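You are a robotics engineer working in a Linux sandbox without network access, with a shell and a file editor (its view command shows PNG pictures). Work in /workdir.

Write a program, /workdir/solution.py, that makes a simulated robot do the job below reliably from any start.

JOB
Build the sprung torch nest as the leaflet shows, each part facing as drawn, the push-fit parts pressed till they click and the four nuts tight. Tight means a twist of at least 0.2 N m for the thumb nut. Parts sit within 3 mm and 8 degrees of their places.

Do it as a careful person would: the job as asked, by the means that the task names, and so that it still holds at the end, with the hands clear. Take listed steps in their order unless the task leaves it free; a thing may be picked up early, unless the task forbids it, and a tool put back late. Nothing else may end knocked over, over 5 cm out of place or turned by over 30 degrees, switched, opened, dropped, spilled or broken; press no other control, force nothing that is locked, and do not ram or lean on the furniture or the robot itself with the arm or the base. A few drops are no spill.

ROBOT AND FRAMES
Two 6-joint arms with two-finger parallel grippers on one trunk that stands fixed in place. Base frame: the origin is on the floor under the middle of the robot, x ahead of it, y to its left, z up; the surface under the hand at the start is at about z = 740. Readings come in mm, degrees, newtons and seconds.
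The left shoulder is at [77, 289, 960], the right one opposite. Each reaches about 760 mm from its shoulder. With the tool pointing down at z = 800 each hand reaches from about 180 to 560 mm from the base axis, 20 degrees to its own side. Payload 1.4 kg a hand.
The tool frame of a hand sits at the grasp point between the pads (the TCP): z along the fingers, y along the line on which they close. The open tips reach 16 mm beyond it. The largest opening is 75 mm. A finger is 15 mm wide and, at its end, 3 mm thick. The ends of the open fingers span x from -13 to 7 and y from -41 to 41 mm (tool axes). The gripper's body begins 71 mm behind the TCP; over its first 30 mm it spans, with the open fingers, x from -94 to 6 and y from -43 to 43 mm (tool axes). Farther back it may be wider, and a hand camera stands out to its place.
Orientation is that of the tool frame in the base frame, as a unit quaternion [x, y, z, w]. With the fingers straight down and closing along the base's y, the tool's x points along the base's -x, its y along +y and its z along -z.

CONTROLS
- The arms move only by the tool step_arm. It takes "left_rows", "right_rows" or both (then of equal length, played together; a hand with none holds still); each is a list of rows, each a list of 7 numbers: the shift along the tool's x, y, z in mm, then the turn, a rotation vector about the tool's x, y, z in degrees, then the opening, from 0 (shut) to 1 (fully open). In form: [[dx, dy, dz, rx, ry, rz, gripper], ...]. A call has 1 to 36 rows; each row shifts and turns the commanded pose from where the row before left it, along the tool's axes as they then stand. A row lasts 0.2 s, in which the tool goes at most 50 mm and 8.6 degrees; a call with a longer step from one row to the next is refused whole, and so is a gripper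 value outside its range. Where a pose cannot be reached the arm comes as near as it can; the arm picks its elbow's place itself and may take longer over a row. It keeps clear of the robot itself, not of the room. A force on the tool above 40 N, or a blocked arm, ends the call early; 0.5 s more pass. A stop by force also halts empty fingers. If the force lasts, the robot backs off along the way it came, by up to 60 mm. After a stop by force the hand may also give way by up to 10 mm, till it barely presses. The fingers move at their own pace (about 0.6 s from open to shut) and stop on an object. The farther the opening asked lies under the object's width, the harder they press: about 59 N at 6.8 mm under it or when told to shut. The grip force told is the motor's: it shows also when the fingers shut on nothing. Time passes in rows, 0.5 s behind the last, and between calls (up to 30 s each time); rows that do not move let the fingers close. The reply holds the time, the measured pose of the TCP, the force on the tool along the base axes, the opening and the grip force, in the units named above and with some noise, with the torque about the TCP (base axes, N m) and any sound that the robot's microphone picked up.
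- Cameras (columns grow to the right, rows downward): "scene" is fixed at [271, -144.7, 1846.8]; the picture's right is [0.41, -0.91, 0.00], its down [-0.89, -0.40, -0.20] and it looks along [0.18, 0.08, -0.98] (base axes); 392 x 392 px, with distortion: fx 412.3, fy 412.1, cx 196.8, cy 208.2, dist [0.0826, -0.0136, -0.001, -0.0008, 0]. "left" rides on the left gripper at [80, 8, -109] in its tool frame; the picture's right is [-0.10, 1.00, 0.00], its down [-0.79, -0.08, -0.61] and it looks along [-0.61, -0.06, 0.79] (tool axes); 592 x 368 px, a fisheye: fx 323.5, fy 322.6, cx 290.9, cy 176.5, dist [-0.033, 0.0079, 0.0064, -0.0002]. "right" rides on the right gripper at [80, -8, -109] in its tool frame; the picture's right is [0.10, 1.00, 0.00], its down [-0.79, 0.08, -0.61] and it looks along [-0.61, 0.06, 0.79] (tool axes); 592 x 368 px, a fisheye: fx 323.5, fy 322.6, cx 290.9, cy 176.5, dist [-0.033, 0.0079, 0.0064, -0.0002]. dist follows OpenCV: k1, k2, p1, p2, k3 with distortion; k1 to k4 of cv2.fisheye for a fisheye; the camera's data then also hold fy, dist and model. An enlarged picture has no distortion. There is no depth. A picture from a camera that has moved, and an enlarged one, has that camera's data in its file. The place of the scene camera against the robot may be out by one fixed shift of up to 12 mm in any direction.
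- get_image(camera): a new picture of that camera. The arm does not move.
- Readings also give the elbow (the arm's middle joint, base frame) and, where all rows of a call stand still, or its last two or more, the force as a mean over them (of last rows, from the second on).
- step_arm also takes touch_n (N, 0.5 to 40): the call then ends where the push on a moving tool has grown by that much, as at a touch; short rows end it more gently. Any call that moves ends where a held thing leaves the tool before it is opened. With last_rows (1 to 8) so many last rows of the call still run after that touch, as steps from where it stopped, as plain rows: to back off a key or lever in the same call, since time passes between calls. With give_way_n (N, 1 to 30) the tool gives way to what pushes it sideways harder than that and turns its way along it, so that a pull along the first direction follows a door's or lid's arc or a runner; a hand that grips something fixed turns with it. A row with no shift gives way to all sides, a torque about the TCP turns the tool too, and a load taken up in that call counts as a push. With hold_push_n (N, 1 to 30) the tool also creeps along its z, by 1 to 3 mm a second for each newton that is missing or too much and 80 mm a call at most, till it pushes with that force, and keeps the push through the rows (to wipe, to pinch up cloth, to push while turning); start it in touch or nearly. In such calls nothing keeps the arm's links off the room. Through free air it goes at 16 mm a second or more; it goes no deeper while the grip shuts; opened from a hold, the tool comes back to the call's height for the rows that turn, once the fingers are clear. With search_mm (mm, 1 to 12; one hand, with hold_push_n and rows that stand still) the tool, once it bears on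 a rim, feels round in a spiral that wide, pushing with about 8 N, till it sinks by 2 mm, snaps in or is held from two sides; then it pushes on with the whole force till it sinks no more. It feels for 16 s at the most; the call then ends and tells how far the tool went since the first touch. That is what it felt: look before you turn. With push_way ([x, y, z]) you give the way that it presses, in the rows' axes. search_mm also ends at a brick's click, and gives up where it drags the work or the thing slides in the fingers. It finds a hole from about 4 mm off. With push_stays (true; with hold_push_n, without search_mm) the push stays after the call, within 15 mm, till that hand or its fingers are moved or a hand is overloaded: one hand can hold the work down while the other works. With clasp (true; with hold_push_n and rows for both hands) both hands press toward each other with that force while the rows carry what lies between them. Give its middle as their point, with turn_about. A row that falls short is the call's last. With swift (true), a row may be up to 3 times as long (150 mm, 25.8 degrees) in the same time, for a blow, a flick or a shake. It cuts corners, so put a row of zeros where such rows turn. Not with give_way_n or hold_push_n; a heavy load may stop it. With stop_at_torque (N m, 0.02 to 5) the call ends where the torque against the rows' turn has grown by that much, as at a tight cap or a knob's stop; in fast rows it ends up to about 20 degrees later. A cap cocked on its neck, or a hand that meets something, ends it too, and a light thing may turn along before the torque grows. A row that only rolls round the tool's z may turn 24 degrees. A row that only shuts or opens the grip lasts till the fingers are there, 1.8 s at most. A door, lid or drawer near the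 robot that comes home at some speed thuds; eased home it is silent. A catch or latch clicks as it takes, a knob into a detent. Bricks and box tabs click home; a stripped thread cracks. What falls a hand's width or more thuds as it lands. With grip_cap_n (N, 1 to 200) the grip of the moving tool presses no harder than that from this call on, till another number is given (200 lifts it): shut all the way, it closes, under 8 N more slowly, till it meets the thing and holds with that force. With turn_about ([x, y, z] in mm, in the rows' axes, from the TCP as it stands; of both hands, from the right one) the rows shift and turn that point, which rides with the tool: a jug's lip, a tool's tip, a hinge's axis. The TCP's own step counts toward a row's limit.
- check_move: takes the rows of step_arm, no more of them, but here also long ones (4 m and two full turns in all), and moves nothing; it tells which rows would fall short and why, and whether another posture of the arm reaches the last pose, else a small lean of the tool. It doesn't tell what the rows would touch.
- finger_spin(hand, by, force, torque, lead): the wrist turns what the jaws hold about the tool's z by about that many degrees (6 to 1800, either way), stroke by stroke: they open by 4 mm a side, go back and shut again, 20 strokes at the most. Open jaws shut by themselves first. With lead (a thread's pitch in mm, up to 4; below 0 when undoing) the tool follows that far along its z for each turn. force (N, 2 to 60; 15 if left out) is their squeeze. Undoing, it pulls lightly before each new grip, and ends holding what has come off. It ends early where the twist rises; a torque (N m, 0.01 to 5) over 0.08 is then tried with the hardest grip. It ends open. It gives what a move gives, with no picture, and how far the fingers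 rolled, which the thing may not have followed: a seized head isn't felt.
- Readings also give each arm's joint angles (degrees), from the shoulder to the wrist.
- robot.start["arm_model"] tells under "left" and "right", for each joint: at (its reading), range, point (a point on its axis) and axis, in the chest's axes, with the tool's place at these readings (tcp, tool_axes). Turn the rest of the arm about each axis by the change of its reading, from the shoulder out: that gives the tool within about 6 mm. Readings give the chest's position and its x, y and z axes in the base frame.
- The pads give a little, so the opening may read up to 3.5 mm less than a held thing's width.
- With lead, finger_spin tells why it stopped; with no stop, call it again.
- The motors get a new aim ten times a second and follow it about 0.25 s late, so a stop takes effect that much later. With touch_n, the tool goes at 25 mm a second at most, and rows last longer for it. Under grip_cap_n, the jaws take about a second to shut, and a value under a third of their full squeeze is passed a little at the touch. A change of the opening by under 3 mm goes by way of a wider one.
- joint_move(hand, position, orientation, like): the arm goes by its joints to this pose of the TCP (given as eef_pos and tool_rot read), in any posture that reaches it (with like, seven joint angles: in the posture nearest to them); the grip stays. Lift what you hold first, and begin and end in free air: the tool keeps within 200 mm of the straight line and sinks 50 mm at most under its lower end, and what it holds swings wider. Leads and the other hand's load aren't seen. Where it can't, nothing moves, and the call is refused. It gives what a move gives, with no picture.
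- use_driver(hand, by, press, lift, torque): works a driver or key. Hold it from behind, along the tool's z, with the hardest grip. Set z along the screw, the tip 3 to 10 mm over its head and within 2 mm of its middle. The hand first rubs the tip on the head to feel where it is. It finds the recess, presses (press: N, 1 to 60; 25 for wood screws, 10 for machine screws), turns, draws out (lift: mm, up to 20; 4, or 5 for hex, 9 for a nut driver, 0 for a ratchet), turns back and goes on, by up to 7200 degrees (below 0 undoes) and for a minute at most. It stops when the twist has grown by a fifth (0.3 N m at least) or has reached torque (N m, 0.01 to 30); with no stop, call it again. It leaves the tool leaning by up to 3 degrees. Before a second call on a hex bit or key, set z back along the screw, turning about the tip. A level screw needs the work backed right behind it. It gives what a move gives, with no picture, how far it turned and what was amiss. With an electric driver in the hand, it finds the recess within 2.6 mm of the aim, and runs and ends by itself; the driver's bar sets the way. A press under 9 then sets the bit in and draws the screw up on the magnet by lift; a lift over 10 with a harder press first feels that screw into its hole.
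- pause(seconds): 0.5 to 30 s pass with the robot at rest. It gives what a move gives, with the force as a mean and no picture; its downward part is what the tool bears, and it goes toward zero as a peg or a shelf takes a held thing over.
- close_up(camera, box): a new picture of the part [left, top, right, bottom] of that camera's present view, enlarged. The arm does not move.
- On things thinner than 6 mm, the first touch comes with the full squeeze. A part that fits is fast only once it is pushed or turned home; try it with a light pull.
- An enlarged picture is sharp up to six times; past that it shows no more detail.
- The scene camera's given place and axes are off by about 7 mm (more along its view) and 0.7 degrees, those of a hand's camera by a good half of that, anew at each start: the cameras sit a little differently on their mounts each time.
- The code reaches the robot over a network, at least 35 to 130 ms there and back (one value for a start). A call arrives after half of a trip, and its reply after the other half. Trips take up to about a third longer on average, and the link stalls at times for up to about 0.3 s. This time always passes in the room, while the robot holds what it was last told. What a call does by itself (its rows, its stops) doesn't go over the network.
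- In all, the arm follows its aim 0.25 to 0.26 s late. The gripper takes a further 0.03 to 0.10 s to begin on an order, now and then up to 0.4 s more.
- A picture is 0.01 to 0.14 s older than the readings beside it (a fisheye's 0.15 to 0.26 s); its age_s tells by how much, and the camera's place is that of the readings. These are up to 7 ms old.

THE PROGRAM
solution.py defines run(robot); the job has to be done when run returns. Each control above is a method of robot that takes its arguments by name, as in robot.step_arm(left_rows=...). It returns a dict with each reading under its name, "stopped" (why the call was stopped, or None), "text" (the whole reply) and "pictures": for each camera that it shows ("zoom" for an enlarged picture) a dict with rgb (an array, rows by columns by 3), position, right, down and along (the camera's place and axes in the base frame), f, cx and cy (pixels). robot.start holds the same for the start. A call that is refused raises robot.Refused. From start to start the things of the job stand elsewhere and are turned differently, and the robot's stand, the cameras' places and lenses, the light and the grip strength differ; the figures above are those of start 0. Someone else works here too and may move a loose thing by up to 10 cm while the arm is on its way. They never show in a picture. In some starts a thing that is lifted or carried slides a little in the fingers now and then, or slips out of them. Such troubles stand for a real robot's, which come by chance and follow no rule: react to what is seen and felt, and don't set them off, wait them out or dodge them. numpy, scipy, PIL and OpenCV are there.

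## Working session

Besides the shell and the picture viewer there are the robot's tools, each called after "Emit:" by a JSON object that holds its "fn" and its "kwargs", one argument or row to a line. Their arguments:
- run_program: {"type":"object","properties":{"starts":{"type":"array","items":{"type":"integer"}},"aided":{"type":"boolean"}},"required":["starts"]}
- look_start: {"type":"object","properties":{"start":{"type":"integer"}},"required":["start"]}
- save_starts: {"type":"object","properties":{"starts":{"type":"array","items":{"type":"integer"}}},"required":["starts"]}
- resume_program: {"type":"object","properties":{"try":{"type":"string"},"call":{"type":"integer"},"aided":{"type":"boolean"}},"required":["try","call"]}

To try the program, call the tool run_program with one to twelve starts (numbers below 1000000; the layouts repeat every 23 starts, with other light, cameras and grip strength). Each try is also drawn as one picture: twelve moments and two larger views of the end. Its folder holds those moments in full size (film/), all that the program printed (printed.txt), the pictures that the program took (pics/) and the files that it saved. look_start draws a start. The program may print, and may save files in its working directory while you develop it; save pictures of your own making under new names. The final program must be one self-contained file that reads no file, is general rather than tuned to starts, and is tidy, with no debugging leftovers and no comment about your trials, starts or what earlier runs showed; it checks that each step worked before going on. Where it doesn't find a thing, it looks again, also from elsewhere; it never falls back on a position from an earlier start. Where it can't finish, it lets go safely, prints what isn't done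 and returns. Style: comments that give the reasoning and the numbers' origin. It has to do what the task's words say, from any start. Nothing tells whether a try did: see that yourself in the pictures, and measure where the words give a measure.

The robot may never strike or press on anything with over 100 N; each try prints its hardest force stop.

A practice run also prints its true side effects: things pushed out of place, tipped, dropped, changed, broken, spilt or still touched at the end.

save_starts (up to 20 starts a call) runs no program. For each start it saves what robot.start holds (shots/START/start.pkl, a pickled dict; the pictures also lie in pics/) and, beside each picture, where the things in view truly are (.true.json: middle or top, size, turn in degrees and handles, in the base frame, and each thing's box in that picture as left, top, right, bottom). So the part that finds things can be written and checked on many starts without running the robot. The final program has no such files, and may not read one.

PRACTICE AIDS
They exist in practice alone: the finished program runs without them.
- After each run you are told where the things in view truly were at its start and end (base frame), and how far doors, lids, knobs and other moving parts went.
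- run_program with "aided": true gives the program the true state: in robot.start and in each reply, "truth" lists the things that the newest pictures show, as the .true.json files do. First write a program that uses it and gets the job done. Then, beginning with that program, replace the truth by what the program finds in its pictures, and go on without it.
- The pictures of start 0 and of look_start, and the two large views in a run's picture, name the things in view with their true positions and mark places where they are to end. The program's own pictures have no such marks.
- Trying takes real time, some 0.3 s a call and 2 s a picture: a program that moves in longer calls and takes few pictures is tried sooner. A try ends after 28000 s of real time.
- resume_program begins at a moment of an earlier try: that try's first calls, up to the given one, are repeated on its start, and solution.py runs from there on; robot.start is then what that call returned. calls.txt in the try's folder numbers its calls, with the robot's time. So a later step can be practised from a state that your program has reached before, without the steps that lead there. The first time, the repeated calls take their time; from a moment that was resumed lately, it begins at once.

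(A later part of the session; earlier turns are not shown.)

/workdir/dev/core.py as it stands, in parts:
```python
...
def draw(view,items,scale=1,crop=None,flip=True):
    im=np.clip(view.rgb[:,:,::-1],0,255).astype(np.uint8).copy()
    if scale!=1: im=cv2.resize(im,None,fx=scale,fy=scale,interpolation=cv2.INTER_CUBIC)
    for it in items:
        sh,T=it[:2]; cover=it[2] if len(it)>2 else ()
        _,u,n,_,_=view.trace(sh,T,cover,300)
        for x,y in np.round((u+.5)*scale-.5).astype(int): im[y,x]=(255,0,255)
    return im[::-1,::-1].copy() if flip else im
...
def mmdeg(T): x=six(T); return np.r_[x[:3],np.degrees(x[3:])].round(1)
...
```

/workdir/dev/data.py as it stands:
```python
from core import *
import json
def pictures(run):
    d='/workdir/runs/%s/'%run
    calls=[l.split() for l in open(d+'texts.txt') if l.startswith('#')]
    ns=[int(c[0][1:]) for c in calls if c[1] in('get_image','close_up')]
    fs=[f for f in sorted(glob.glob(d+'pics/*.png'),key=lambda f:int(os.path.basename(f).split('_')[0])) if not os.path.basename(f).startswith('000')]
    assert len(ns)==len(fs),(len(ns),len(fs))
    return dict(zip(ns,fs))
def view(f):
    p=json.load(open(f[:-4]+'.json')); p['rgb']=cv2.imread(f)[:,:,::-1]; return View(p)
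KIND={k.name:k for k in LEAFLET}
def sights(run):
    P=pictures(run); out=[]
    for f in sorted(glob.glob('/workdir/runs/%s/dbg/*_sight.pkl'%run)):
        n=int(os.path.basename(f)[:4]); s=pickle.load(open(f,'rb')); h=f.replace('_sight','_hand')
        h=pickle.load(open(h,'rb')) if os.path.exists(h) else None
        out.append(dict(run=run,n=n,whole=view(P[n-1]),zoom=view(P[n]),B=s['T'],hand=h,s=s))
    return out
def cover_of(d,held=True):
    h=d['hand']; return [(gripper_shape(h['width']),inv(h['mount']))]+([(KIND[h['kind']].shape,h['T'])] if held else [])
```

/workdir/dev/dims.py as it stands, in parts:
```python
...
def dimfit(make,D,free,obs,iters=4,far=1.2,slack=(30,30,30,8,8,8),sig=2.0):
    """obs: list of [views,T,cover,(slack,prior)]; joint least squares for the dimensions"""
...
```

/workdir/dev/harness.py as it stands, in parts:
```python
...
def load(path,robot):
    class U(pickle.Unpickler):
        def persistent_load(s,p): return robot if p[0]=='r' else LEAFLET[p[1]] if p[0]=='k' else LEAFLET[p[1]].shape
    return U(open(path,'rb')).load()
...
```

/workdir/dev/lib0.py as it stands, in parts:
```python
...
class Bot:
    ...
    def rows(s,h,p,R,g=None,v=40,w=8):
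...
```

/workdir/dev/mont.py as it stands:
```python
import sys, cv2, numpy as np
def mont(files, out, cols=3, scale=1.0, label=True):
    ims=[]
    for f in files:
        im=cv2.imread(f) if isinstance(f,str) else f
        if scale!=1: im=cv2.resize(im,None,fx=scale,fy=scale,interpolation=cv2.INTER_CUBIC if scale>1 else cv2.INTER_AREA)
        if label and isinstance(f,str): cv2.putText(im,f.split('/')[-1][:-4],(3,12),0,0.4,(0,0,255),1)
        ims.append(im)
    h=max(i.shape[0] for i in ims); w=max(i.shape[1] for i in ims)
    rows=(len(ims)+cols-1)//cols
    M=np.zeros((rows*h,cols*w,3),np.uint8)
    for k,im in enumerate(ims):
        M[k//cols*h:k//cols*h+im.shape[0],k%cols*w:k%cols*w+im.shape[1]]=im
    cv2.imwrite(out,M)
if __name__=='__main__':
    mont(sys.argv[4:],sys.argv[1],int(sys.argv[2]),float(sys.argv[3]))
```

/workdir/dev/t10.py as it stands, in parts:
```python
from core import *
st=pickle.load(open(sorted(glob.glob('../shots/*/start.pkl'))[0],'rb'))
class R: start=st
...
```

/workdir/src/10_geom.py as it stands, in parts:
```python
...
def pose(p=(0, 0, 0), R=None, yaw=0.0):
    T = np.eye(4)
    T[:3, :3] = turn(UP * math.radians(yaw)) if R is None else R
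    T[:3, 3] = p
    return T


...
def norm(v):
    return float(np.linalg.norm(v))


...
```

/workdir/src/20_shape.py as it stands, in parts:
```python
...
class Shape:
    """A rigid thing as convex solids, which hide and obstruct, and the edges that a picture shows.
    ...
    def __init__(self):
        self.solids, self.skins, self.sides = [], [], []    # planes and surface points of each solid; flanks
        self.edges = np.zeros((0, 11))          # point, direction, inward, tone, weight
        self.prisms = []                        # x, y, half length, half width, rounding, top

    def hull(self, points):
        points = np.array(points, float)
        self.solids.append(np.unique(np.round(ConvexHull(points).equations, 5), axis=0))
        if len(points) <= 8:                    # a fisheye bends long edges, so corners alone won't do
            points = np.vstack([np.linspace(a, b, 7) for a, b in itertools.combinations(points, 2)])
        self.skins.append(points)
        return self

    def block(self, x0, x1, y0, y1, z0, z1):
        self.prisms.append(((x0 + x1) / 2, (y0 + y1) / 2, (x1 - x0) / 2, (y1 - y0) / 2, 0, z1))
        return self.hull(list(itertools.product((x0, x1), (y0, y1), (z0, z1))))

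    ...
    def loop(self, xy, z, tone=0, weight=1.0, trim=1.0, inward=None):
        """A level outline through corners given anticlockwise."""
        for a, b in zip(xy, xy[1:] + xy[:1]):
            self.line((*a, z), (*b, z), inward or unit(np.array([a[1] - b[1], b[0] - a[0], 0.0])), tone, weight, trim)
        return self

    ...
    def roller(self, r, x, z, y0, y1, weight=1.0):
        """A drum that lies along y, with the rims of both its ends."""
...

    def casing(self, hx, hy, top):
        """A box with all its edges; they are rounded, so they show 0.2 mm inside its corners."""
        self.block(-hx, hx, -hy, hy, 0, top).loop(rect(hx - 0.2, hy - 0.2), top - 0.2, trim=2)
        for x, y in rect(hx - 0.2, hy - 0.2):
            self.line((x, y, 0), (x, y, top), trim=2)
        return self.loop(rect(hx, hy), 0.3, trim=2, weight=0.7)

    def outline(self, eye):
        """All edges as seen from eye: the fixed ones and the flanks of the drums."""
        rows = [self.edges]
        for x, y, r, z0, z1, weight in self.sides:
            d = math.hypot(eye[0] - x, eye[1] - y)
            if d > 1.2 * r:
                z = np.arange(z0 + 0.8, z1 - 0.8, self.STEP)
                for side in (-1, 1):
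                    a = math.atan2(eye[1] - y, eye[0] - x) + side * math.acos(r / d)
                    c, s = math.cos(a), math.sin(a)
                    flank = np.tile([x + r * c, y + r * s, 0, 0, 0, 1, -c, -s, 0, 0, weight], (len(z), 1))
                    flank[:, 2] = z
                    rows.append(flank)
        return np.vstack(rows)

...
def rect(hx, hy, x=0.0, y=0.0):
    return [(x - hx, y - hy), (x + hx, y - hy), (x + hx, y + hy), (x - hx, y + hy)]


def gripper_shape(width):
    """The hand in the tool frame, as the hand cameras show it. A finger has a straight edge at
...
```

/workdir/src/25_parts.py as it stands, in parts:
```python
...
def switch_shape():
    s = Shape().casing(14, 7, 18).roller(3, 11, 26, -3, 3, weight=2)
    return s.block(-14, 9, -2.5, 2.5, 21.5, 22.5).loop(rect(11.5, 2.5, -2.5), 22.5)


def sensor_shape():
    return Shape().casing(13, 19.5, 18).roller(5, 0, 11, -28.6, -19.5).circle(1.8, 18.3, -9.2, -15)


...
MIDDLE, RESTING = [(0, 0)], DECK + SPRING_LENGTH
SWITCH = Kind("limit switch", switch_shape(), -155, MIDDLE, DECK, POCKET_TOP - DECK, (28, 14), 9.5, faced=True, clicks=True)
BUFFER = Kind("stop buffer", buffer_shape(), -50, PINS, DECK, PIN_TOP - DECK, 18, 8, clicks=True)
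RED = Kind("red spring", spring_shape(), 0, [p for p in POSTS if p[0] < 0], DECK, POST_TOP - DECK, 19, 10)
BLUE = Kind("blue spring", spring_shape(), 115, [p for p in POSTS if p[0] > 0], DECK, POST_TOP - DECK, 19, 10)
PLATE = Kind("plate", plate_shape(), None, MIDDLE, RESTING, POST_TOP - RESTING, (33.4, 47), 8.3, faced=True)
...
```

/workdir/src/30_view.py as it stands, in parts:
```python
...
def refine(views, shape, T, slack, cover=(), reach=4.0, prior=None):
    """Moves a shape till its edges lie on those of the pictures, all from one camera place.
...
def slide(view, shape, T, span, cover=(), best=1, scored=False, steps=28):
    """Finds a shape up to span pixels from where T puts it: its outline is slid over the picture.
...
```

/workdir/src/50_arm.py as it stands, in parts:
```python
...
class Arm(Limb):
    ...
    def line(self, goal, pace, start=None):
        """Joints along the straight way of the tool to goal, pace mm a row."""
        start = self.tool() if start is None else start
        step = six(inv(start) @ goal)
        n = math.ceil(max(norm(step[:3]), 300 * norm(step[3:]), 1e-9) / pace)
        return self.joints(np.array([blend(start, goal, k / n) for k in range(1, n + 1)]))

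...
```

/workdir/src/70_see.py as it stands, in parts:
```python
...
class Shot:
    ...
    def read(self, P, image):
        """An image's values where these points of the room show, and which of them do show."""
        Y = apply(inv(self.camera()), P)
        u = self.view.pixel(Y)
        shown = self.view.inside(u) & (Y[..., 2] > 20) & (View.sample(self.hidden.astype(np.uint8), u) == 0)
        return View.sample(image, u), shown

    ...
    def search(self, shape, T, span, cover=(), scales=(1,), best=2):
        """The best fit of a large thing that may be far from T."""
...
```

```bash
cd /workdir; for s in 0 5; do echo == $s; grep "\] T \|leg" runs/025_start$s/out.txt | sed 's/^\[[^]]*\]//; s/stop buffer/buf/; s/blue spring/spr/; s/limit switch/sw/' | cut -c1-210; done; tail -12 runs/025_start11/out.txt | cut -c1-200
```

```text
== 0
 leg buf right last (556,6) h30 t30 q[33 64 45 39  2  0] (511,-104) h24 t30 q[24 42 83 23  1 -2]
 T buf k1 d0.5 from [ 2.4 -0.1  3.4] wrist [ 0.44 -0.04] -> read [ 0.3 -0.5 -0.8] seen [ 0.2 -0.4 -0.4] slide [ 0.2 -0.  -0.2] slide [-0.2  0.2 -1. ] OUT [] [0.72 0.32 0.33]
 T buf k1 d1.5 from [ 1.1 -2.4  4.3] wrist [ 0.26 -0.74] -> read [-2.9  2.5  0.3] seen [-1.6  1.8  0.6] slide [-0.5 -0.1 -1.4] slide [-0.1  0.2 -7.2] IN [] [0.79 0.37 0.33]
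 T buf k1 d0.5 from [1.9 1.  3.4] wrist [0.29 0.29] -> read [-1.9 -0.6 -1. ] seen [-2.3 -0.4  0.8] slide [ 1.   0.2 -6.1] IN [] [0.78 0.36 0.33]
 T buf k1 d1.5 from [2.6 0.1 7.4] wrist [0.39 0.01] -> read [-7.6 -0.7 -0.6] seen [-7.2 -1.1  1.1] slide [ 0.8  0.7 -0.3] slide [-0.5 -0.1 -1.5] OUT [] [0.79 0.37 0.33]
 T buf k2 d0.5 from [ 3.  -0.5  3.6] wrist [ 0.58 -0.15] -> read [2.3 0.  0.7] seen [ 2.1 -0.5  1. ] slide [-0.8 -0.4  0.6] slide [ 0.1  0.5 -4.8] IN [] [0.76 0.42 0.36]
 T buf k1 d1.5 from [ 0.9 -2.   5.4] wrist [ 0.13 -0.61] -> read [-3.6  1.2 -0.1] seen [-1.8  0.8  0.3] slide [5.9 3.2 0.1] slide [ 5.3  2.5 -0.1] OUT [] [0.75 0.42 0.36]
 T buf k2 d0.5 from [ 0.7 -2.   5.8] wrist [-0.26 -0.6 ] -> read [6.1 0.6 1.5] seen [ 5.1  3.5 -1.1] slide [ 4.  -1.7  1.2] slide [2.2 1.5 1.7] OUT [] [0.78 0.44 0.38]
 T buf k1 d1.5 from [ 2.7 -0.9  5.2] wrist [ 0.59 -0.29] -> read [-3.6  1.8  1.4] seen [-3.8  1.2  2. ] slide [ 0.   0.1 -5.6] IN [] [0.78 0.44 0.37]
 leg spr right last (419,32) h40 t40 q[44 40 96  1  4  2] (651,-108) h14 t40 q[19 63 45 29  4  2]
 T spr k1 d0.5 from [ 3.8 -0.4  4.6] wrist [ 0.95 -0.14] -> read [-1.7 -0.2 -2.9] seen [-1.5  0.1 -2.5] IN [] [0.8  0.44 0.37]
 T spr k1 d1.5 from [1.2 0.1 3. ] wrist [ 0.58 -0.01] -> read [ -2.3  -0.3 -13. ] seen [ -1.5  -0.1 -12. ] IN [] [0.74 0.45 0.37]
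 T spr k3 d0.5 from [3.5 0.  7.4] wrist [ 0.7  -0.02] -> read [-1.6 -0.2 -8.9] seen [-1.6  0.2 -8.6] IN [] [0.74 0.44 0.37]
 T spr k3 d1.5 from [-1.5 -0.3 -4.9] wrist [0.75 0.04] -> read [-2.1  0.4 -1.9] seen [-2.  -0.1 -1.3] slide [  0.   -0.  -12.4] IN [] [0.74 0.45 0.37]
 T spr k3 d0.5 from [ 3.4 -0.7  7.5] wrist [ 0.66 -0.24] -> read [-2.4  0.8 -2.3] seen [-2.2  0.3 -1.2] slide [11.1 -1.9  0.2] slide [-1.5 -0.3 -1.9] IN [] [0.75 0.45 0.37]
 T spr k3 d1.5 from [ 2.4 -1.2  1.1] wrist [ 1.04 -0.36] -> read [-1.9  1.7 -2.3] seen [-1.6  1.1 -1.3] slide [-0.2  0.6 -9.3] IN [] [0.75 0.45 0.36]
 leg sw right last (353,-170) h40 t25 q[ 23  19 125  10  -6 -17] (561,-115) h4 t25 q[22 54 57 42  8 14]
 leg sw right [ 375. -150.] (362,-169) h59 t10 q[ 26  29 106  34  -4 -35] (375,-150) h-30 t10 q[ 25  32 101  39   9  52]
 leg sw right last (369,-154) h60 t25 q[ 23  24 117  16 -14 -36] (562,-113) h-16 t25 q[23 57 52 49 16 34]
 T sw k1 d0.5 from [1.7 2.8 4.3] wrist [0.13 0.79] -> read [-0.5 -0.   1.5] seen [-0.1  0.6  2.3] slide [ 2.  -3.7  1.7] slide [ 4.  -2.1  1.6] OUT [] [0.77 0.44 0.35]
 T sw k1 d1.5 from [2.2 0.6 4. ] wrist [0.53 0.11] -> read [-8.1 -0.4  0.1] seen [-7.9  0.6  1.8] slide [-2.3  1.4 -3.9] IN [] [0.79 0.44 0.35]
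 T sw k1 d0.5 from [2.2 0.7 4.8] wrist [0.24 0.15] -> read [-2.4 -0.1 -0.5] seen [-2.7  0.4  1.2] slide [-2.5  1.7 -5.1] IN ['snap'] [0.79 0.44 0.35]
 T sw k1 d1.5 from [3.2 1.3 5.4] wrist [0.67 0.3 ] -> read [-6.9 -1.1 -0. ] seen [-6.1 -0.8  1.6] slide [ 5.1 -0.5  2.4] slide [-2.7  0.2  1.7] OUT ['snap', 'pop'] [0.79 0.44 0.35]
 T sw k1 d0.5 from [ 4.4 -1.1  8.8] wrist [ 0.49 -0.41] -> read [-4.9  0.   1.1] seen [-5.8  0.4  2.2] slide [ 5.7 -3.3  1.2] slide [ 0.4 -1.5  1.3] OUT ['snap', 'pop'] [0.79 0.44 0.34]
 T sw k1 d1.5 from [ 1.6 -0.1  4.1] wrist [ 0.4  -0.08] -> read [-2.7  1.5  0.2] seen [-2.6  1.1  0.7] slide [-1.4  1.2  0.2] slide [-2.1  1.7 -0.8] OUT ['snap', 'pop'] [0.79 0.44 0.35]
== 5
 leg buf right last (385,42) h40 t25 q[47 44 81 26  2  6] (519,-30) h29 t25 q[31 54 58 40 -1  1]
 T buf k1 d0.5 from [ 4.9 -0.7  8.3] wrist [ 0.69 -0.22] -> read [-0.6 -0.9  0. ] seen [-0.5 -1.1  0.2] slide [1.7 0.5 0.1] slide [-0.2 -0.3 -0.6] OUT [] [0.75 0.34 0.33]
 T buf k2 d1.5 from [ 3.1 -0.2  6.5] wrist [ 0.6  -0.07] -> read [-1.8  0.3 -0.9] seen [-1.3  0.1  0.3] slide [ 0.3  0.2 -6.3] IN [] [0.87 0.37 0.33]
 T buf k1 d0.5 from [1.6 0.6 5.3] wrist [0.09 0.17] -> read [-1.5 -0.8 -1.2] seen [-0.6 -0.4 -0.2] slide [ 0.2  0.  -6.4] IN [] [0.88 0.38 0.34]
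 T buf k1 d1.5 from [1.9 1.  3.5] wrist [0.56 0.3 ] -> read [-0.9 -1.9  0.3] seen [-0.8 -1.5  0.8] slide [ 0.4  0.4 -2.6] IN [] [0.89 0.37 0.34]
 T buf k1 d0.5 from [ 3.8 -0.8  8.2] wrist [ 0.4  -0.24] -> read [-0.7  0.7 -0.2] seen [-0.8  0.1 -0.2] slide [ 0.3  0.3 -5.9] IN [] [0.9  0.37 0.35]
 T buf k1 d1.5 from [ 3.  -1.2  6.3] wrist [ 0.6  -0.36] -> read [-3.6  0.1 -0.5] seen [-3.  -0.1  1.1] slide [ 0.8  0.2 -0.9] slide [ 0.   0.  -3.1] IN [] [0.9  0.36 0.34]
 T buf k1 d0.5 from [-1.3 -0.9  5.1] wrist [-0.62 -0.26] -> read [5.  0.8 1.1] seen [5.  0.4 1.2] slide [0.7 1.9 1.3] slide [ 2.6 -2.7  1.2] OUT [] [0.91 0.39 0.33]
 T buf k1 d1.5 from [ 1.3 -0.   4.2] wrist [ 0.35 -0.02] -> read [-1.8  0.4 -1.2] seen [-1.4  0.3  0.4] slide [ 1.1  0.1 -0.7] slide [-0.2  0.4 -0.6] OUT [] [0.92 0.38 0.33]
 leg spr right last (282,1) h50 t25 q[ 55  28 110  13   0   3] (550,-168) h9 t25 q[16 48 68 35  1  5]
 T spr k1 d0.5 from [ 3.9 -0.4  7.5] wrist [ 0.61 -0.14] -> read [-1.7  1.1 -3.6] seen [-1.9 -0.1 -3.2] IN [] [0.9  0.35 0.31]
 T spr k1 d1.5 from [ 0.2 -0.2  4.4] wrist [ 0.15 -0.07] -> read [-3.9 -0.8 -1.2] seen [-3.2 -1.3  0.2] slide [-0.7  0.6 -8.5] IN [] [0.91 0.35 0.31]
 T spr k1 d0.5 from [2.4 1.  5. ] wrist [0.4 0.3] -> read [-5.5  0.2 -1.2] seen [-5.1 -0.1  0.6] slide [-0.2 -0.1 -7.5] IN [] [0.91 0.36 0.31]
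 T spr k1 d1.5 from [2.3 0.8 6.1] wrist [0.55 0.24] -> read [-4.2 -0.3 -0.8] seen [-3.7 -0.1  0.6] slide [-0.2 -0.6 -7.4] IN [] [0.91 0.36 0.31]
 T spr k1 d0.5 from [ 0.9 -0.1  4.9] wrist [ 0.03 -0.03] -> read [-1.4  0.  -5.7] seen [-0.9  0.7 -4.8] IN [] [0.91 0.37 0.31]
 T spr k1 d1.5 from [1.6 1.1 4.6] wrist [0.45 0.31] -> read [-4.1  0.2  0.1] seen [-4.  -0.   0.6] slide [ 0.  -0.2 -8.1] IN [] [0.9  0.37 0.31]
 leg sw right last (665,-97) h10 t40 q[20 72 32 32  5  7] (515,-82) h19 t40 q[27 40 90  6  4  5]
 leg sw right last (672,-106) h34 t45 q[ 15  69  40  23 -15 -15] (513,-80) h-1 t45 q[31 41 91  4 21 23]
 T sw k2 d0.5 from [2.4 0.  4.8] wrist [ 0.41 -0.08] -> read [-4.9  2.1 -2.3] seen [-2.9  1.4 -0.7] slide [ 6.6  2.5 -0.4] slide [ 2.3  0.6 -0.3] OUT [] [0.91 0.38 0.33]
 T sw k2 d1.5 from [1.6 1.6 2.8] wrist [0.67 0.38] -> read [-3.9 -1.4 -2. ] seen [-4.2 -1.7 -0.4] slide [ 3.9 -1.8 -2.4] IN [] [0.9  0.38 0.33]
 T sw k1 d0.5 from [0.1 0.9 6.1] wrist [-0.57  0.24] -> read [-1.6  0.3 -0.6] seen [-1.1  0.2 -0.3] slide [-2.1  1.  -0.2] slide [-3.   1.2 -6.8] IN ['snap'] [0.9  0.38 0.33]
 T sw k3 d1.5 from [ 1.1 -0.8  4.5] wrist [ 0.39 -0.33] -> read [-2.3  0.9 -1.6] seen [-1.6  1.7  0.8] slide [ 1.9 -0.4 -0.9] slide [ 2.5 -0.9 -1.7] IN ['snap', 'pop'] [0.88 0.39 0.34]
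 T sw k1 d0.5 from [1.5 0.2 6. ] wrist [-0.03 -0.  ] -> read [ 0.5 -0.1 -0.1] seen [0.8 0.  0.1] slide [ 1.6 -1.8 -0.7] slide [ 0.   1.  -0.4] OUT ['snap', 'pop'] [0.88 0.38 0.33]
 T sw k1 d1.5 from [ 3.2 -1.   4.6] wrist [ 1.05 -0.47] -> read [-1.8  1.  -0.6] seen [0.2 0.3 0. ] slide [ 1.  -0.4 -1.8] IN ['snap', 'pop'] [0.88 0.39 0.34]
[22 32s r61 c19] stock [('plate', array([662.83, 222.64])), ('tube', array([ 656., -316.])), ('ring', array([ 472., -380.])), ('sensor', array([444., 160.])), ('limit switch', array([524., 120.])), ('
[22 32s r61 c19] leg stop buffer left last (420,58) h-30 t30 q[-34  35 100  13   0  -4] (549,3) h-37 t30 q[-30  60  48  41   5   6]
[25 54s r75 c20] locate stop buffer [0.1  0.09 0.1 ] [ 25.67 -15.68   2.51] z 2.5 yaw 0 lean 0.1
Traceback (most recent call last):
  File "solution.py", line 46, in run
    trials(job,BUFFER,BUFFER.seats[0],8); trials(job,BLUE,BLUE.seats[1],6); trials(job,SWITCH,SWITCH.seats[0],6)
    ~~~~~~^^^^^^^^^^^^^^^^^^^^^^^^^^^^^^
  File "solution.py", line 7, in trials
    leg=job.pick(thing,seat,host)
  File "/workdir/dev/../src/80_work.py", line 36, in pick
    raise Trouble(f"the {kind.name} is not where it was seen")
core.Trouble: the stop buffer is not where it was seen
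```

```bash
cd /workdir/dev; cat > t12.py <<'E'
from core import *
import re
st=pickle.load(open(sorted(glob.glob('../shots/*/start.pkl'))[0],'rb'))
for run in ('025_start0','025_start5'):
    job=load_job=None
    txt=open(f'../runs/{run}/texts.txt').read().split('\n#')
    calls={}
    for t in txt:
        h=t.split('\n')[0].lstrip('#'); n=int(h.split()[0])
        m=re.search(r'right_joint angles: (\[.*\])',t)
        if m and 'right_rows' in h: calls[n]=(int(re.search(r"rows': (\d+)",h).group(1)),np.array(eval(m.group(1)))[[0,1,3,4,5,6]])
    ns=sorted(calls); last=0
    for l in open(f'../runs/{run}/out.txt'):
        if '] T ' in l:
            n=int(l[1:].split()[0]); mine=[k for k in ns if last<k<=n]; last=n
            k=mine[-1-l.count('slide')]; i=ns.index(k)
            m=re.search(r'T (\w+).* d(\S+) from (\[.*?\]) wrist (\[.*?\]) -> read (\[.*?\])',l)
            print(*m.groups(),'dq',(calls[k][1]-calls[ns[i-1]][1]).round(1),'before',(calls[ns[i-1]][1]-calls[ns[i-2]][1]).round(1)[:5])
E
python3 t12.py | cut -c1-170
```

```text
stop 0.5 [ 2.4 -0.1  3.4] [ 0.44 -0.04] [ 0.3 -0.5 -0.8] dq [-0.2  0.6 -0.3  0.5 -0.5 -0.1] before [-0.3  1.5 -0.3 -0.6 -0.3]
stop 1.5 [ 1.1 -2.4  4.3] [ 0.26 -0.74] [-2.9  2.5  0.3] dq [ 0.1  0.4  0.1  0.4 -0.9  0.2] before [ 0.5 -0.3  0.9 -1.3  1.7]
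stop 0.5 [1.9 1.  3.4] [0.29 0.29] [-1.9 -0.6 -1. ] dq [ 0.   0.3  0.4 -0.1  0.2 -0.1] before [-0.2 -0.2  2.2 -3.5 -0.1]
stop 1.5 [2.6 0.1 7.4] [0.39 0.01] [-7.6 -0.7 -0.6] dq [0.1 0.2 1.1 0.6 0.3 0. ] before [ 0.1 -0.1  0.5 -1.2  0.2]
stop 0.5 [ 3.  -0.5  3.6] [ 0.58 -0.15] [2.3 0.  0.7] dq [ 0.   0.6 -0.6  0.7 -0.1  0.1] before [-0.3  0.2 -1.1  1.2 -0.7]
stop 1.5 [ 0.9 -2.   5.4] [ 0.13 -0.61] [-3.6  1.2 -0.1] dq [ 0.   0.3  0.7 -0.3 -0.8  0. ] before [ 0.6 -0.4  2.2 -3.3  1.9]
stop 0.5 [ 0.7 -2.   5.8] [-0.26 -0.6 ] [6.1 0.6 1.5] dq [ 0.   1.2 -0.6 -1.2 -0.6  0. ] before [ 0.2  0.3 -0.3  0.2 -0.7]
stop 1.5 [ 2.7 -0.9  5.2] [ 0.59 -0.29] [-3.6  1.8  1.4] dq [ 0.1  0.3  0.2  0.8 -0.7  0.4] before [-0.6  0.1  0.7 -1.4 -0.6]
blue 0.5 [ 3.8 -0.4  4.6] [ 0.95 -0.14] [-1.7 -0.2 -2.9] dq [-0.1  0.5 -0.1  1.2 -0.4  0.3] before [ 0.1  1.3 -1.2 -0.4  0.9]
blue 1.5 [1.2 0.1 3. ] [ 0.58 -0.01] [ -2.3  -0.3 -13. ] dq [ 0.   1.1  1.  -0.9 -0.1 -0.3] before [ 0.2  0.3  3.2 -3.4  0.1]
blue 0.5 [3.5 0.  7.4] [ 0.7  -0.02] [-1.6 -0.2 -8.9] dq [ 0.   1.6 -0.3  0.6 -0.3 -0.2] before [ 0.   0.  -1.1  0.7  0. ]
blue 1.5 [-1.5 -0.3 -4.9] [0.75 0.04] [-2.1  0.4 -1.9] dq [ 0.  -0.3  0.4  0.4  0.   0. ] before [ 0.  -0.1 -0.3 -0.1  0. ]
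blue 0.5 [ 3.4 -0.7  7.5] [ 0.66 -0.24] [-2.4  0.8 -2.3] dq [-0.1  0.4  0.8  0.2 -0.6  0. ] before [-0.1 -0.2 -1.1  1.   0. ]
blue 1.5 [ 2.4 -1.2  1.1] [ 1.04 -0.36] [-1.9  1.7 -2.3] dq [ 0.1  0.   0.5  0.6 -0.5  0. ] before [ 0.  -0.1  0.   0.   0. ]
limit 0.5 [1.7 2.8 4.3] [0.13 0.79] [-0.5 -0.   1.5] dq [ 0.   0.1  0.4 -0.1  0.6 -0.1] before [-0.3  0.7  1.4 -2.2 -0.4]
limit 1.5 [2.2 0.6 4. ] [0.53 0.11] [-8.1 -0.4  0.1] dq [ 0.  -0.1  0.7  1.4  0.3 -0.2] before [ 0.5 -0.7  1.7 -1.5  0. ]
limit 0.5 [2.2 0.7 4.8] [0.24 0.15] [-2.4 -0.1 -0.5] dq [ 0.   0.7 -0.3  0.8  0.2  0.1] before [-0.1 -1.1  2.7 -3.7  0.4]
limit 1.5 [3.2 1.3 5.4] [0.67 0.3 ] [-6.9 -1.1 -0. ] dq [ 0.1  0.   0.9  1.   0.4 -0.1] before [-0.1 -0.6  1.9 -3.5  0.1]
limit 0.5 [ 4.4 -1.1  8.8] [ 0.49 -0.41] [-4.9  0.   1.1] dq [ 0.   0.2  0.9  0.7 -0.4  0. ] before [ 0.4  0.2  0.3 -2.   0.8]
limit 1.5 [ 1.6 -0.1  4.1] [ 0.4  -0.08] [-2.7  1.5  0.2] dq [0.2 0.1 0.5 0.3 0.  0.1] before [ 0.3  0.1  1.3 -2.1  0.8]
stop 0.5 [ 4.9 -0.7  8.3] [ 0.69 -0.22] [-0.6 -0.9  0. ] dq [0.  0.9 0.  0.6 0.  0. ] before [-0.2  0.9 -0.3 -1.3 -0.1]
stop 1.5 [ 3.1 -0.2  6.5] [ 0.6  -0.07] [-1.8  0.3 -0.9] dq [0.  0.7 0.3 0.2 0.  0. ] before [ 0.1 -0.1 -0.8  0.6  0.1]
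stop 0.5 [1.6 0.6 5.3] [0.09 0.17] [-1.5 -0.8 -1.2] dq [ 0.   0.6  0.4 -0.3  0.4 -0.1] before [-0.3 -0.4  1.  -1.6 -0.2]
stop 1.5 [1.9 1.  3.5] [0.56 0.3 ] [-0.9 -1.9  0.3] dq [-0.2  0.2  0.3  0.1  0.5  0. ] before [ 0.   0.1  0.6 -1.5 -0.3]
stop 0.5 [ 3.8 -0.8  8.2] [ 0.4  -0.24] [-0.7  0.7 -0.2] dq [ 0.1  1.  -0.2  0.6 -0.3  0.1] before [ 0.2  0.2  0.  -1.1  0.6]
stop 1.5 [ 3.  -1.2  6.3] [ 0.6  -0.36] [-3.6  0.1 -0.5] dq [ 0.   0.3  0.6  0.4 -0.5 -0.2] before [-0.2 -0.3  1.1 -1.9  0.4]
stop 0.5 [-1.3 -0.9  5.1] [-0.62 -0.26] [5.  0.8 1.1] dq [ 0.   0.8 -0.4 -1.6 -0.4  0.3] before [ 0.1  0.3 -0.1  0.2  0.2]
stop 1.5 [ 1.3 -0.   4.2] [ 0.35 -0.02] [-1.8  0.4 -1.2] dq [ 0.   0.4  0.3  0.  -0.1  0.1] before [-0.2 -0.5  1.5 -1.6 -1. ]
blue 0.5 [ 3.9 -0.4  7.5] [ 0.61 -0.14] [-1.7  1.1 -3.6] dq [ 0.2  1.2  0.2  0.4 -0.1  0.2] before [-0.1  1.1 -0.5 -1.   0.5]
blue 1.5 [ 0.2 -0.2  4.4] [ 0.15 -0.07] [-3.9 -0.8 -1.2] dq [ 0.   0.4  0.4  0.2  0.4 -0.1] before [ 0.3 -0.6  1.9 -2.6  0.1]
blue 0.5 [2.4 1.  5. ] [0.4 0.3] [-5.5  0.2 -1.2] dq [0.1 0.2 0.9 0.7 0.3 0. ] before [-0.1 -0.2  1.  -1.9  0.3]
blue 1.5 [2.3 0.8 6.1] [0.55 0.24] [-4.2 -0.3 -0.8] dq [0.  0.7 0.  1.  0.3 0. ] before [-0.1 -0.5  1.4 -2.1 -0.3]
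blue 0.5 [ 0.9 -0.1  4.9] [ 0.03 -0.03] [-1.4  0.  -5.7] dq [-0.1  1.2  0.2 -0.4 -0.2  0.3] before [ 0.  -0.9  2.4 -2.8 -0.2]
blue 1.5 [1.6 1.1 4.6] [0.45 0.31] [-4.1  0.2  0.1] dq [0.1 0.2 0.4 0.7 0.5 0.1] before [-0.1  0.2  1.  -2.  -0.1]
limit 0.5 [2.4 0.  4.8] [ 0.41 -0.08] [-4.9  2.1 -2.3] dq [ 0.2  0.2  0.8  0.2 -0.3  0.1] before [ 0.2 -1.   0.6 -0.3  0.2]
limit 1.5 [1.6 1.6 2.8] [0.67 0.38] [-3.9 -1.4 -2. ] dq [-0.1  0.2  0.2  0.8  0.6  0. ] before [-0.1 -0.1  0.  -0.1 -0.2]
limit 0.5 [0.1 0.9 6.1] [-0.57  0.24] [-1.6  0.3 -0.6] dq [ 0.   0.8  0.5 -1.2  0.3  0.4] before [ 0.2  0.5  0.5 -0.6  0. ]
limit 1.5 [ 1.1 -0.8  4.5] [ 0.39 -0.33] [-2.3  0.9 -1.6] dq [ 0.1  0.6 -0.1  0.5 -0.5  0.1] before [ 0.1 -0.2  0.  -0.1  0.2]
limit 0.5 [1.5 0.2 6. ] [-0.03 -0.  ] [ 0.5 -0.1 -0.1] dq [ 0.   0.9 -0.2 -0.2 -0.1  0. ] before [-0.3  0.9 -1.8  3.1 -0.4]
limit 1.5 [ 3.2 -1.   4.6] [ 1.05 -0.47] [-1.8  1.  -0.6] dq [ 0.1  0.4 -0.1  1.  -0.6  0.1] before [ 0.1  0.9 -0.2 -1.   1.1]
```

```bash
cd /workdir/dev; cat dims.py; grep -n "snap" ../runs/025_start0/out.txt | head -1 | cut -c1-30; grep -n "snap" ../runs/025_start5/out.txt | head -1| cut -c1-30; cat > t13.py <<'E'
from data import *
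ims=[]
for run in ('025_start0','025_start5','024_start1'):
    n=[int(l[1:].split()[0]) for l in open(f'../runs/{run}/out.txt') if 'snap' in l and ('] T' in l or 'seated' in l)][0]
    d=[d for d in sights(run) if d['n']==n][0]; h=d['hand']; k=KIND[h['kind']]; cov=cover_of(d,False)
    T=d['B']@k.seats[0]; print(mmdeg(inv(T)@h['T']))
    ims.append(draw(d['zoom'],[(k.shape,T@pose(R=(inv(T)@h['T'])[:3,:3]),cov)],1.5))
mont(ims,'../v/a.png',3,0.7)
E
python3 t13.py
```

```text
from core import *
def dimfit(make,D,free,obs,iters=4,far=1.2,slack=(30,30,30,8,8,8),sig=2.0):
    """obs: list of [views,T,cover,(slack,prior)]; joint least squares for the dimensions"""
    D={k:v+(np.random.rand()*.02 if k in free else 0) for k,v in D.items()}; D0=dict(D)
    for it in range(iters):
        sh=make(D); alts=[make({**D,k:D[k]+1e-5}) for k in free]
        H=np.eye(len(free))/sig**2; g=np.array([(D0[k]-D[k])/sig**2 for k in free]); shares=[]
        for o in obs:
            sl,pr=(o[3],o[4]) if len(o)>3 else (slack,None)
            f=refine(o[0],sh,o[1],sl,o[2],2.0,pr); o[1]=T=f.T; shares.append(f.share); AA=[];rr=[];ww=[]
            for v in o[0]:
                P,u,n,tone,w=v.trace(sh,T,o[2]); 
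                dP=[v.trace(a,T,o[2])[0] for a in alts]
                if any(len(x)!=len(P) for x in dP) or len(P)<8: continue
                zoom=v.focal[0]/323.5; span=max(2,far*zoom); steps=np.arange(-span-.5,span+.6,.25); G=v.contrast(u,n,tone,steps)
                peak=(G[:,1:-1]>=G[:,:-2])&(G[:,1:-1]>G[:,2:]); vote=np.sqrt(G[:,1:-1])*peak*np.exp(-.7*(steps[1:-1]/span)**2); k=vote.argmax(1)+1
                s=steps[k]; seen=np.clip((G[np.arange(len(k)),k]-1.5)/4,0,1)*(vote.max(1)>0); sg=.25+.09*zoom
                Y=apply(T,P); pull=np.stack([((v.pixel(Y+.01*T[:3,a])-u)*n).sum(1)/.01 for a in range(3)],1)
                AA.append(np.c_[pull,np.cross(P,pull),np.stack([((x-P)*pull).sum(1)/1e-5 for x in dP],1)]/sg); rr.append(s/sg); ww.append(w*seen/(1+(s/sg/2.5)**2)**2*min(1,100/w.sum()))
            if not AA: continue
            A=np.vstack(AA); r=np.concatenate(rr); w=np.concatenate(ww); N=A.T@(A*w[:,None]); b=A.T@(w*r)
            hold=np.diag(1/np.r_[sl[:3],np.radians(sl[3:])]**2); N[:6,:6]+=hold
            if pr is not None: b[:6]-=hold@six(inv(pr)@T)
            K=np.linalg.solve(N[:6,:6],N[:6,6:]); H+=N[6:,6:]-N[6:,:6]@K; g+=b[6:]-K.T@b[:6]
        x=np.linalg.solve(H,g)
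        for k,dx in zip(free,x): D[k]+=dx
    sd=np.sqrt(np.diag(np.linalg.inv(H)))
    print('share %.2f'%np.mean(shares),' '.join('%s=%.2f(%.2f)'%(k,D[k],e) for k,e in zip(free,sd)))
    return D
266:[284 499s r769 c118] T lim
238:[250 439s r660 c100] T lim
[-3.1 -0.1  1.9 -0.7  1.7 -0.5]
[ 0.3 -3.2  0.1  1.3 -0.  -0.4]
[-0.7  1.   0.3 -1.   0.4  2.3]
```

View /workdir/v/a.png

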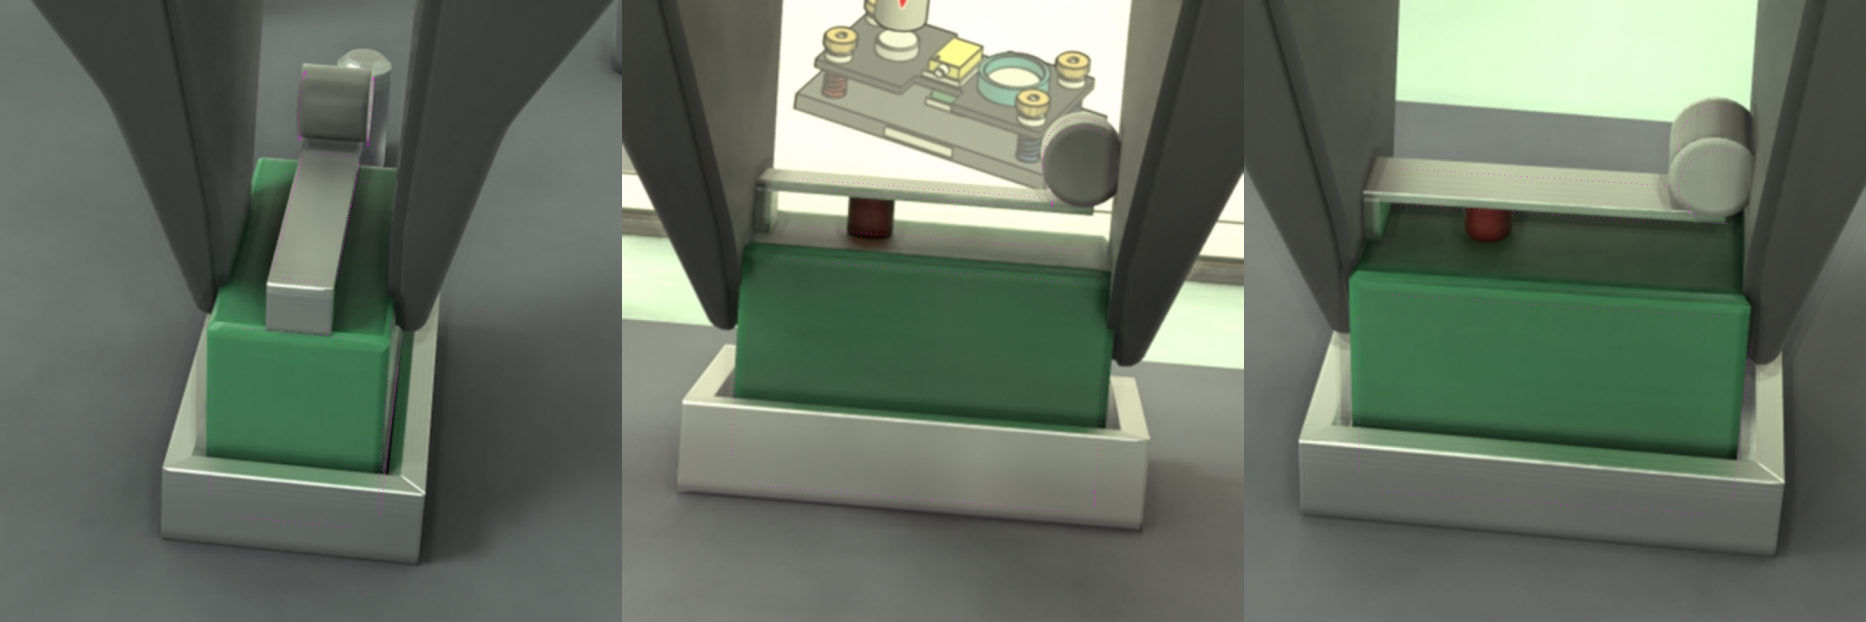

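```bash
cd /workdir; python3 - <<'E'
p='src/20_shape.py'; s=open(p).read()
a=s.index("    def casing("); b=s.index("    def outline(")
s=s[:a]+'''    def casing(self, hx, hy, top, bevel):
        """A box with bevelled edges."""
        half, corners = np.array([hx, hy, top / 2]), np.array(list(itertools.product((-1, 1), repeat=3)))
        for i in range(3):
            e1, e2, e3 = np.roll(np.eye(3), i, 0)
            for n1, n2 in itertools.product((e1, -e1), (e2, -e2)):
                self.bevels.append((UP * top / 2 + (n1 + n2) * half, n1, n2, e3, e3 @ half - 1.5, bevel))
        self.prisms.append((0, 0, hx, hy, 0, top))
        return self.hull(np.vstack([UP * top / 2 + corners * (half - bevel * (1 - e)) for e in np.eye(3)]))

'''+s[b:]
s=s.replace('''        rows = [self.edges]
''','''        rows = [self.edges]
        for p, n1, n2, along, reach, bevel in self.bevels:
            # Between two faces that show, a bevel shows in its middle; on the outline, by one of its borders.
            f1, f2 = (eye - p) @ n1, (eye - p) @ n2
            if max(f1, f2) > 0:
                inset, weight = ((n1 + n2) / 2, 0.4) if min(f1, f2) > 0 else (n1 if (f1 > 0) == (f1 + f2 > 0) else n2, 1)
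                s = np.arange(-reach, reach, self.STEP)[:, None]
                rows.append(np.c_[p - bevel * inset + s * along, np.tile([*along, *(-n1 - n2), 0, weight], (len(s), 1))])
''')
s=s.replace('''        self.prisms = []  ''','''        self.bevels = []
        self.prisms = []  ''')
open(p,'w').write(s)
p='src/25_parts.py'; s=open(p).read()
s=s.replace("casing(14, 7, 18)","casing(14, 7, 18, 0.8)").replace("casing(13, 19.5, 18)","casing(13, 19.5, 18, 0.8)")
open(p,'w').write(s)
E
cd dev; cat > t14.py <<'E'
from data import *
from dims import *
def make(D):
    s=Shape().casing(14,D['hy'],D['top'],D['c']).roller(D['r'],D['rx'],D['rz'],-D['ry'],D['ry'],weight=2)
    x0,x1,w,z0,z1=D['x0'],D['x1'],D['w'],D['z0'],D['z1']
    s.block(x0,x1,-w,w,z0,z1)
    return s.loop([(x0,-w),(x1,-w),(x1,w),(x0,w)],z1,trim=1.01,weight=.5)
obs=[]
for f in sorted(glob.glob('../runs/02[1-5]_start*/dbg/*_locate.pkl')):
    h=pickle.load(open(f,'rb'))
    if h['kind']!='limit switch' or '023' in f: continue
    run=f.split('/')[2]; n=int(os.path.basename(f)[:4])
    try: v=view(pictures(run)[n])
    except AssertionError: continue
    obs.append([[v],h['T'],[(gripper_shape(h['width']),inv(h['mount']))]])
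print(len(obs))
D=dict(hy=7,top=18,c=.8,r=3,rx=11,rz=26,ry=3,x0=-14,x1=9,w=2.5,z0=21.5,z1=22.5)
import dims
Shape.STEP=0.4
D=dimfit(make,D,['hy','top','c','r','rx','rz','ry','x0','w','z1'],obs,iters=4)
pickle.dump(D,open('sw.pkl','wb'))
sh=make(D)
mont([draw(o[0][0],[(sh,o[1],o[2])],1.3) for o in obs[1:18:3]],'../v/a.png',3,.7)
E
python3 t14.py
```

```text
18
share 0.82 hy=6.95(0.01) top=17.92(0.03) c=0.10(0.03) r=3.14(0.00) rx=10.99(0.01) rz=25.95(0.02) ry=2.96(0.01) x0=-13.95(0.04) w=2.49(0.01) z1=22.63(0.02)
```

View /workdir/v/a.png

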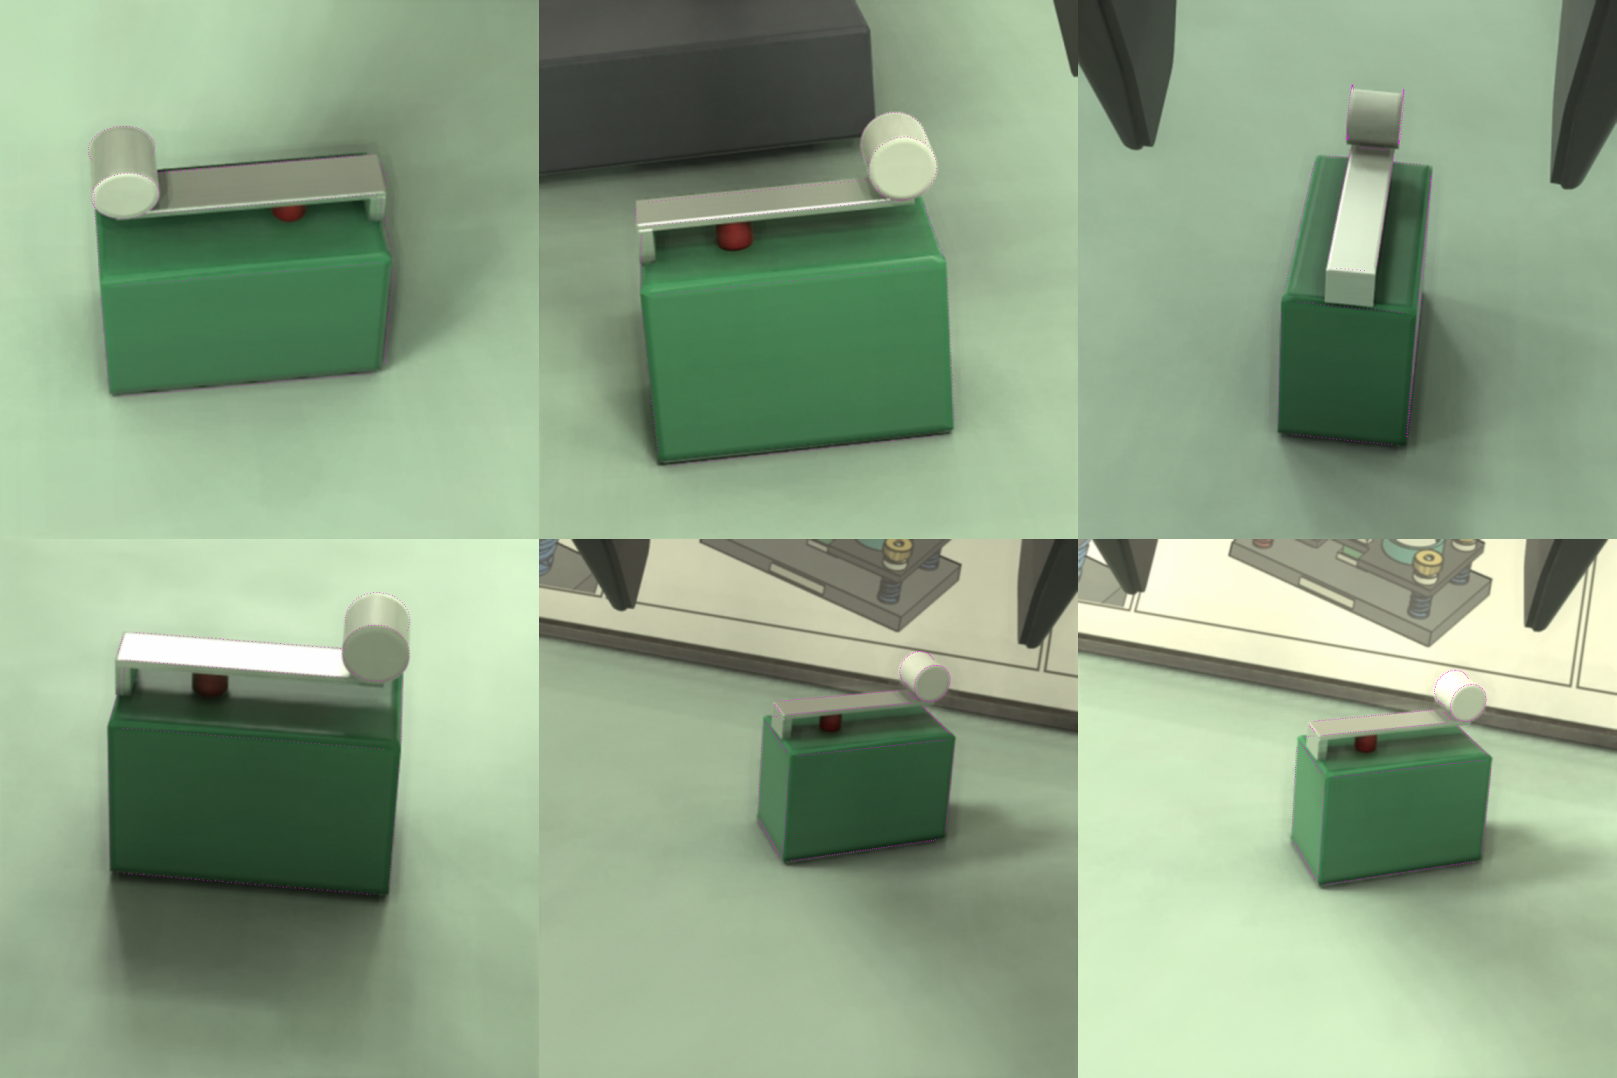

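```bash
cd /workdir/dev; cat > t15.py <<'E'
from data import *
def top(s): 
    s.roller(3.12,11,26,-3,3,weight=2); return s.block(-14,9,-2.5,2.5,21.5,22.6).loop(rect(11.5,2.5,-2.5),22.6)
A=top(Shape().casing(14,7,18,0.05))
B=Shape().block(-14,14,-7,7,0,18).loop(rect(14,7),18,trim=1.5,weight=.6).loop(rect(14,7),0,trim=1.5)
for x,y in rect(14,7): B.line((x,y,0),(x,y,18),trim=1.5)
B=top(B)
for run,ns in (('025_start0',None),('025_start5',None),('021_start1',(59,68,86,95)),('024_start0',(58,61,64,67,70)),('024_start1',(45,48,51,54)),('024_start11',(33,37,40))):
    S=[d for d in sights(run) if d['hand'] and d['hand']['kind']=='limit switch' and (ns is None or d['n'] in ns)]
    if ns is None:
        ends=[int(l[1:].split()[0]) for l in open(f'../runs/{run}/out.txt') if '] T lim' in l and 'OUT' in l]; first=S[0]; S=[d for d in S if d['n'] in ends]+S[:2]
    else: first=S[0]
    for d in S:
        h=d['hand']; cov=cover_of(d,False); out=[]; P=h['prior'].copy(); P[:3,:3]=first['hand']['prior'][:3,:3]
        if run=='024_start11': P=first['hand']['prior']
        for sh in (A,B):
            st=[P]+[s for sc in (.97,1,1.03) for s in slide(d['zoom'],sh,pose(sc*P[:3,3],P[:3,:3]),9*d['zoom'].focal[0]/323.5,cov,2,steps=14)]
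            f=max((refine([d['zoom']],sh,s,[3,3,3,.5,.5,.5],cov,2,P) for s in st),key=lambda f:f.share)
            out+=[round(f.share,2),round(norm(f.T[:3,3]),1),mmdeg(inv(d['B']@pose((0,0,POCKET_TOP)))@f.T)[:3]]
        print(run,d['n'],*out)
E
python3 t15.py
```

```text
025_start0 264 0.91 160.4 [6.3 0.6 0.7] 0.9 160.3 [6.2 0.6 0.7]
025_start0 297 0.87 160.4 [ 1.3 -1.2  0.5] 0.86 160.3 [ 1.2 -1.2  0.6]
025_start0 310 0.9 160.3 [ 3.9 -1.   0.4] 0.9 160.5 [ 4.1 -1.   0.3]
025_start0 323 0.85 159.9 [-0.2  0.2 -1.4] 0.85 160.2 [-0.   0.2 -1.6]
025_start0 252 0.89 160.4 [ 3.7  3.  14.6] 0.9 160.5 [ 3.7  3.  14.6]
025_start0 255 0.91 160.5 [2.3 3.4 2.5] 0.91 160.7 [2.5 3.4 2.4]
025_start5 224 0.78 156.6 [-1.7  0.  -0.1] 0.79 156.7 [-1.7  0.1 -0.2]
025_start5 282 0.71 158.2 [-0.7  1.2 -0.9] 0.74 158.3 [-0.7  1.3 -0.9]
025_start5 209 0.64 156.4 [-0.2  6.7 13.6] 0.68 156.5 [-0.2  6.8 13.6]
025_start5 212 0.7 156.1 [-0.1  2.   1.7] 0.72 156.2 [-0.2  2.1  1.7]
021_start1 59 0.79 151.0 [-1.1  4.2 -0.8] 0.76 151.1 [-1.   4.3 -0.9]
021_start1 68 0.8 151.0 [-1.6  4.  -0.6] 0.78 151.1 [-1.6  4.1 -0.6]
021_start1 86 0.8 151.2 [-0.5  3.1 -0.8] 0.77 151.3 [-0.5  3.1 -0.8]
021_start1 95 0.8 151.0 [-0.6  3.6 -0.6] 0.77 151.1 [-0.6  3.7 -0.7]
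024_start0 58 0.88 157.8 [ 5.4  0.3 -0.1] 0.87 158.0 [ 5.6  0.3 -0.2]
024_start0 61 0.88 157.8 [ 5.   0.3 -0.2] 0.88 158.1 [ 5.2  0.3 -0.3]
024_start0 64 0.87 157.8 [ 4.4  0.3 -0.2] 0.88 158.1 [ 4.7  0.3 -0.3]
024_start0 67 0.87 157.7 [ 4.3  0.4 -0.2] 0.87 158.1 [ 4.7  0.4 -0.4]
024_start0 70 0.87 157.7 [ 2.5  0.1 -0.2] 0.87 158.0 [ 2.8  0.1 -0.4]
024_start1 45 0.78 152.6 [ 1.6 -2.1  9.3] 0.77 152.7 [ 1.5 -2.   9.2]
024_start1 48 0.78 152.1 [2.6 1.  5.7] 0.75 152.5 [2.5 1.3 5.5]
024_start1 51 0.83 151.9 [ 1.6 -0.8  5.1] 0.82 151.9 [ 1.6 -0.8  5.1]
024_start1 54 0.82 151.7 [-2.1  1.1  4.3] 0.79 151.7 [-2.1  1.1  4.3]
024_start11 33 0.66 146.0 [-1.7  1.2  8.1] 0.65 146.2 [-1.7  1.4  8. ]
024_start11 37 0.74 145.9 [-2.5  5.6  1.8] 0.78 146.0 [-2.5  5.7  1.8]
024_start11 40 0.73 145.2 [-1.2  7.8  5.6] 0.78 145.3 [-1.2  7.9  5.6]
```

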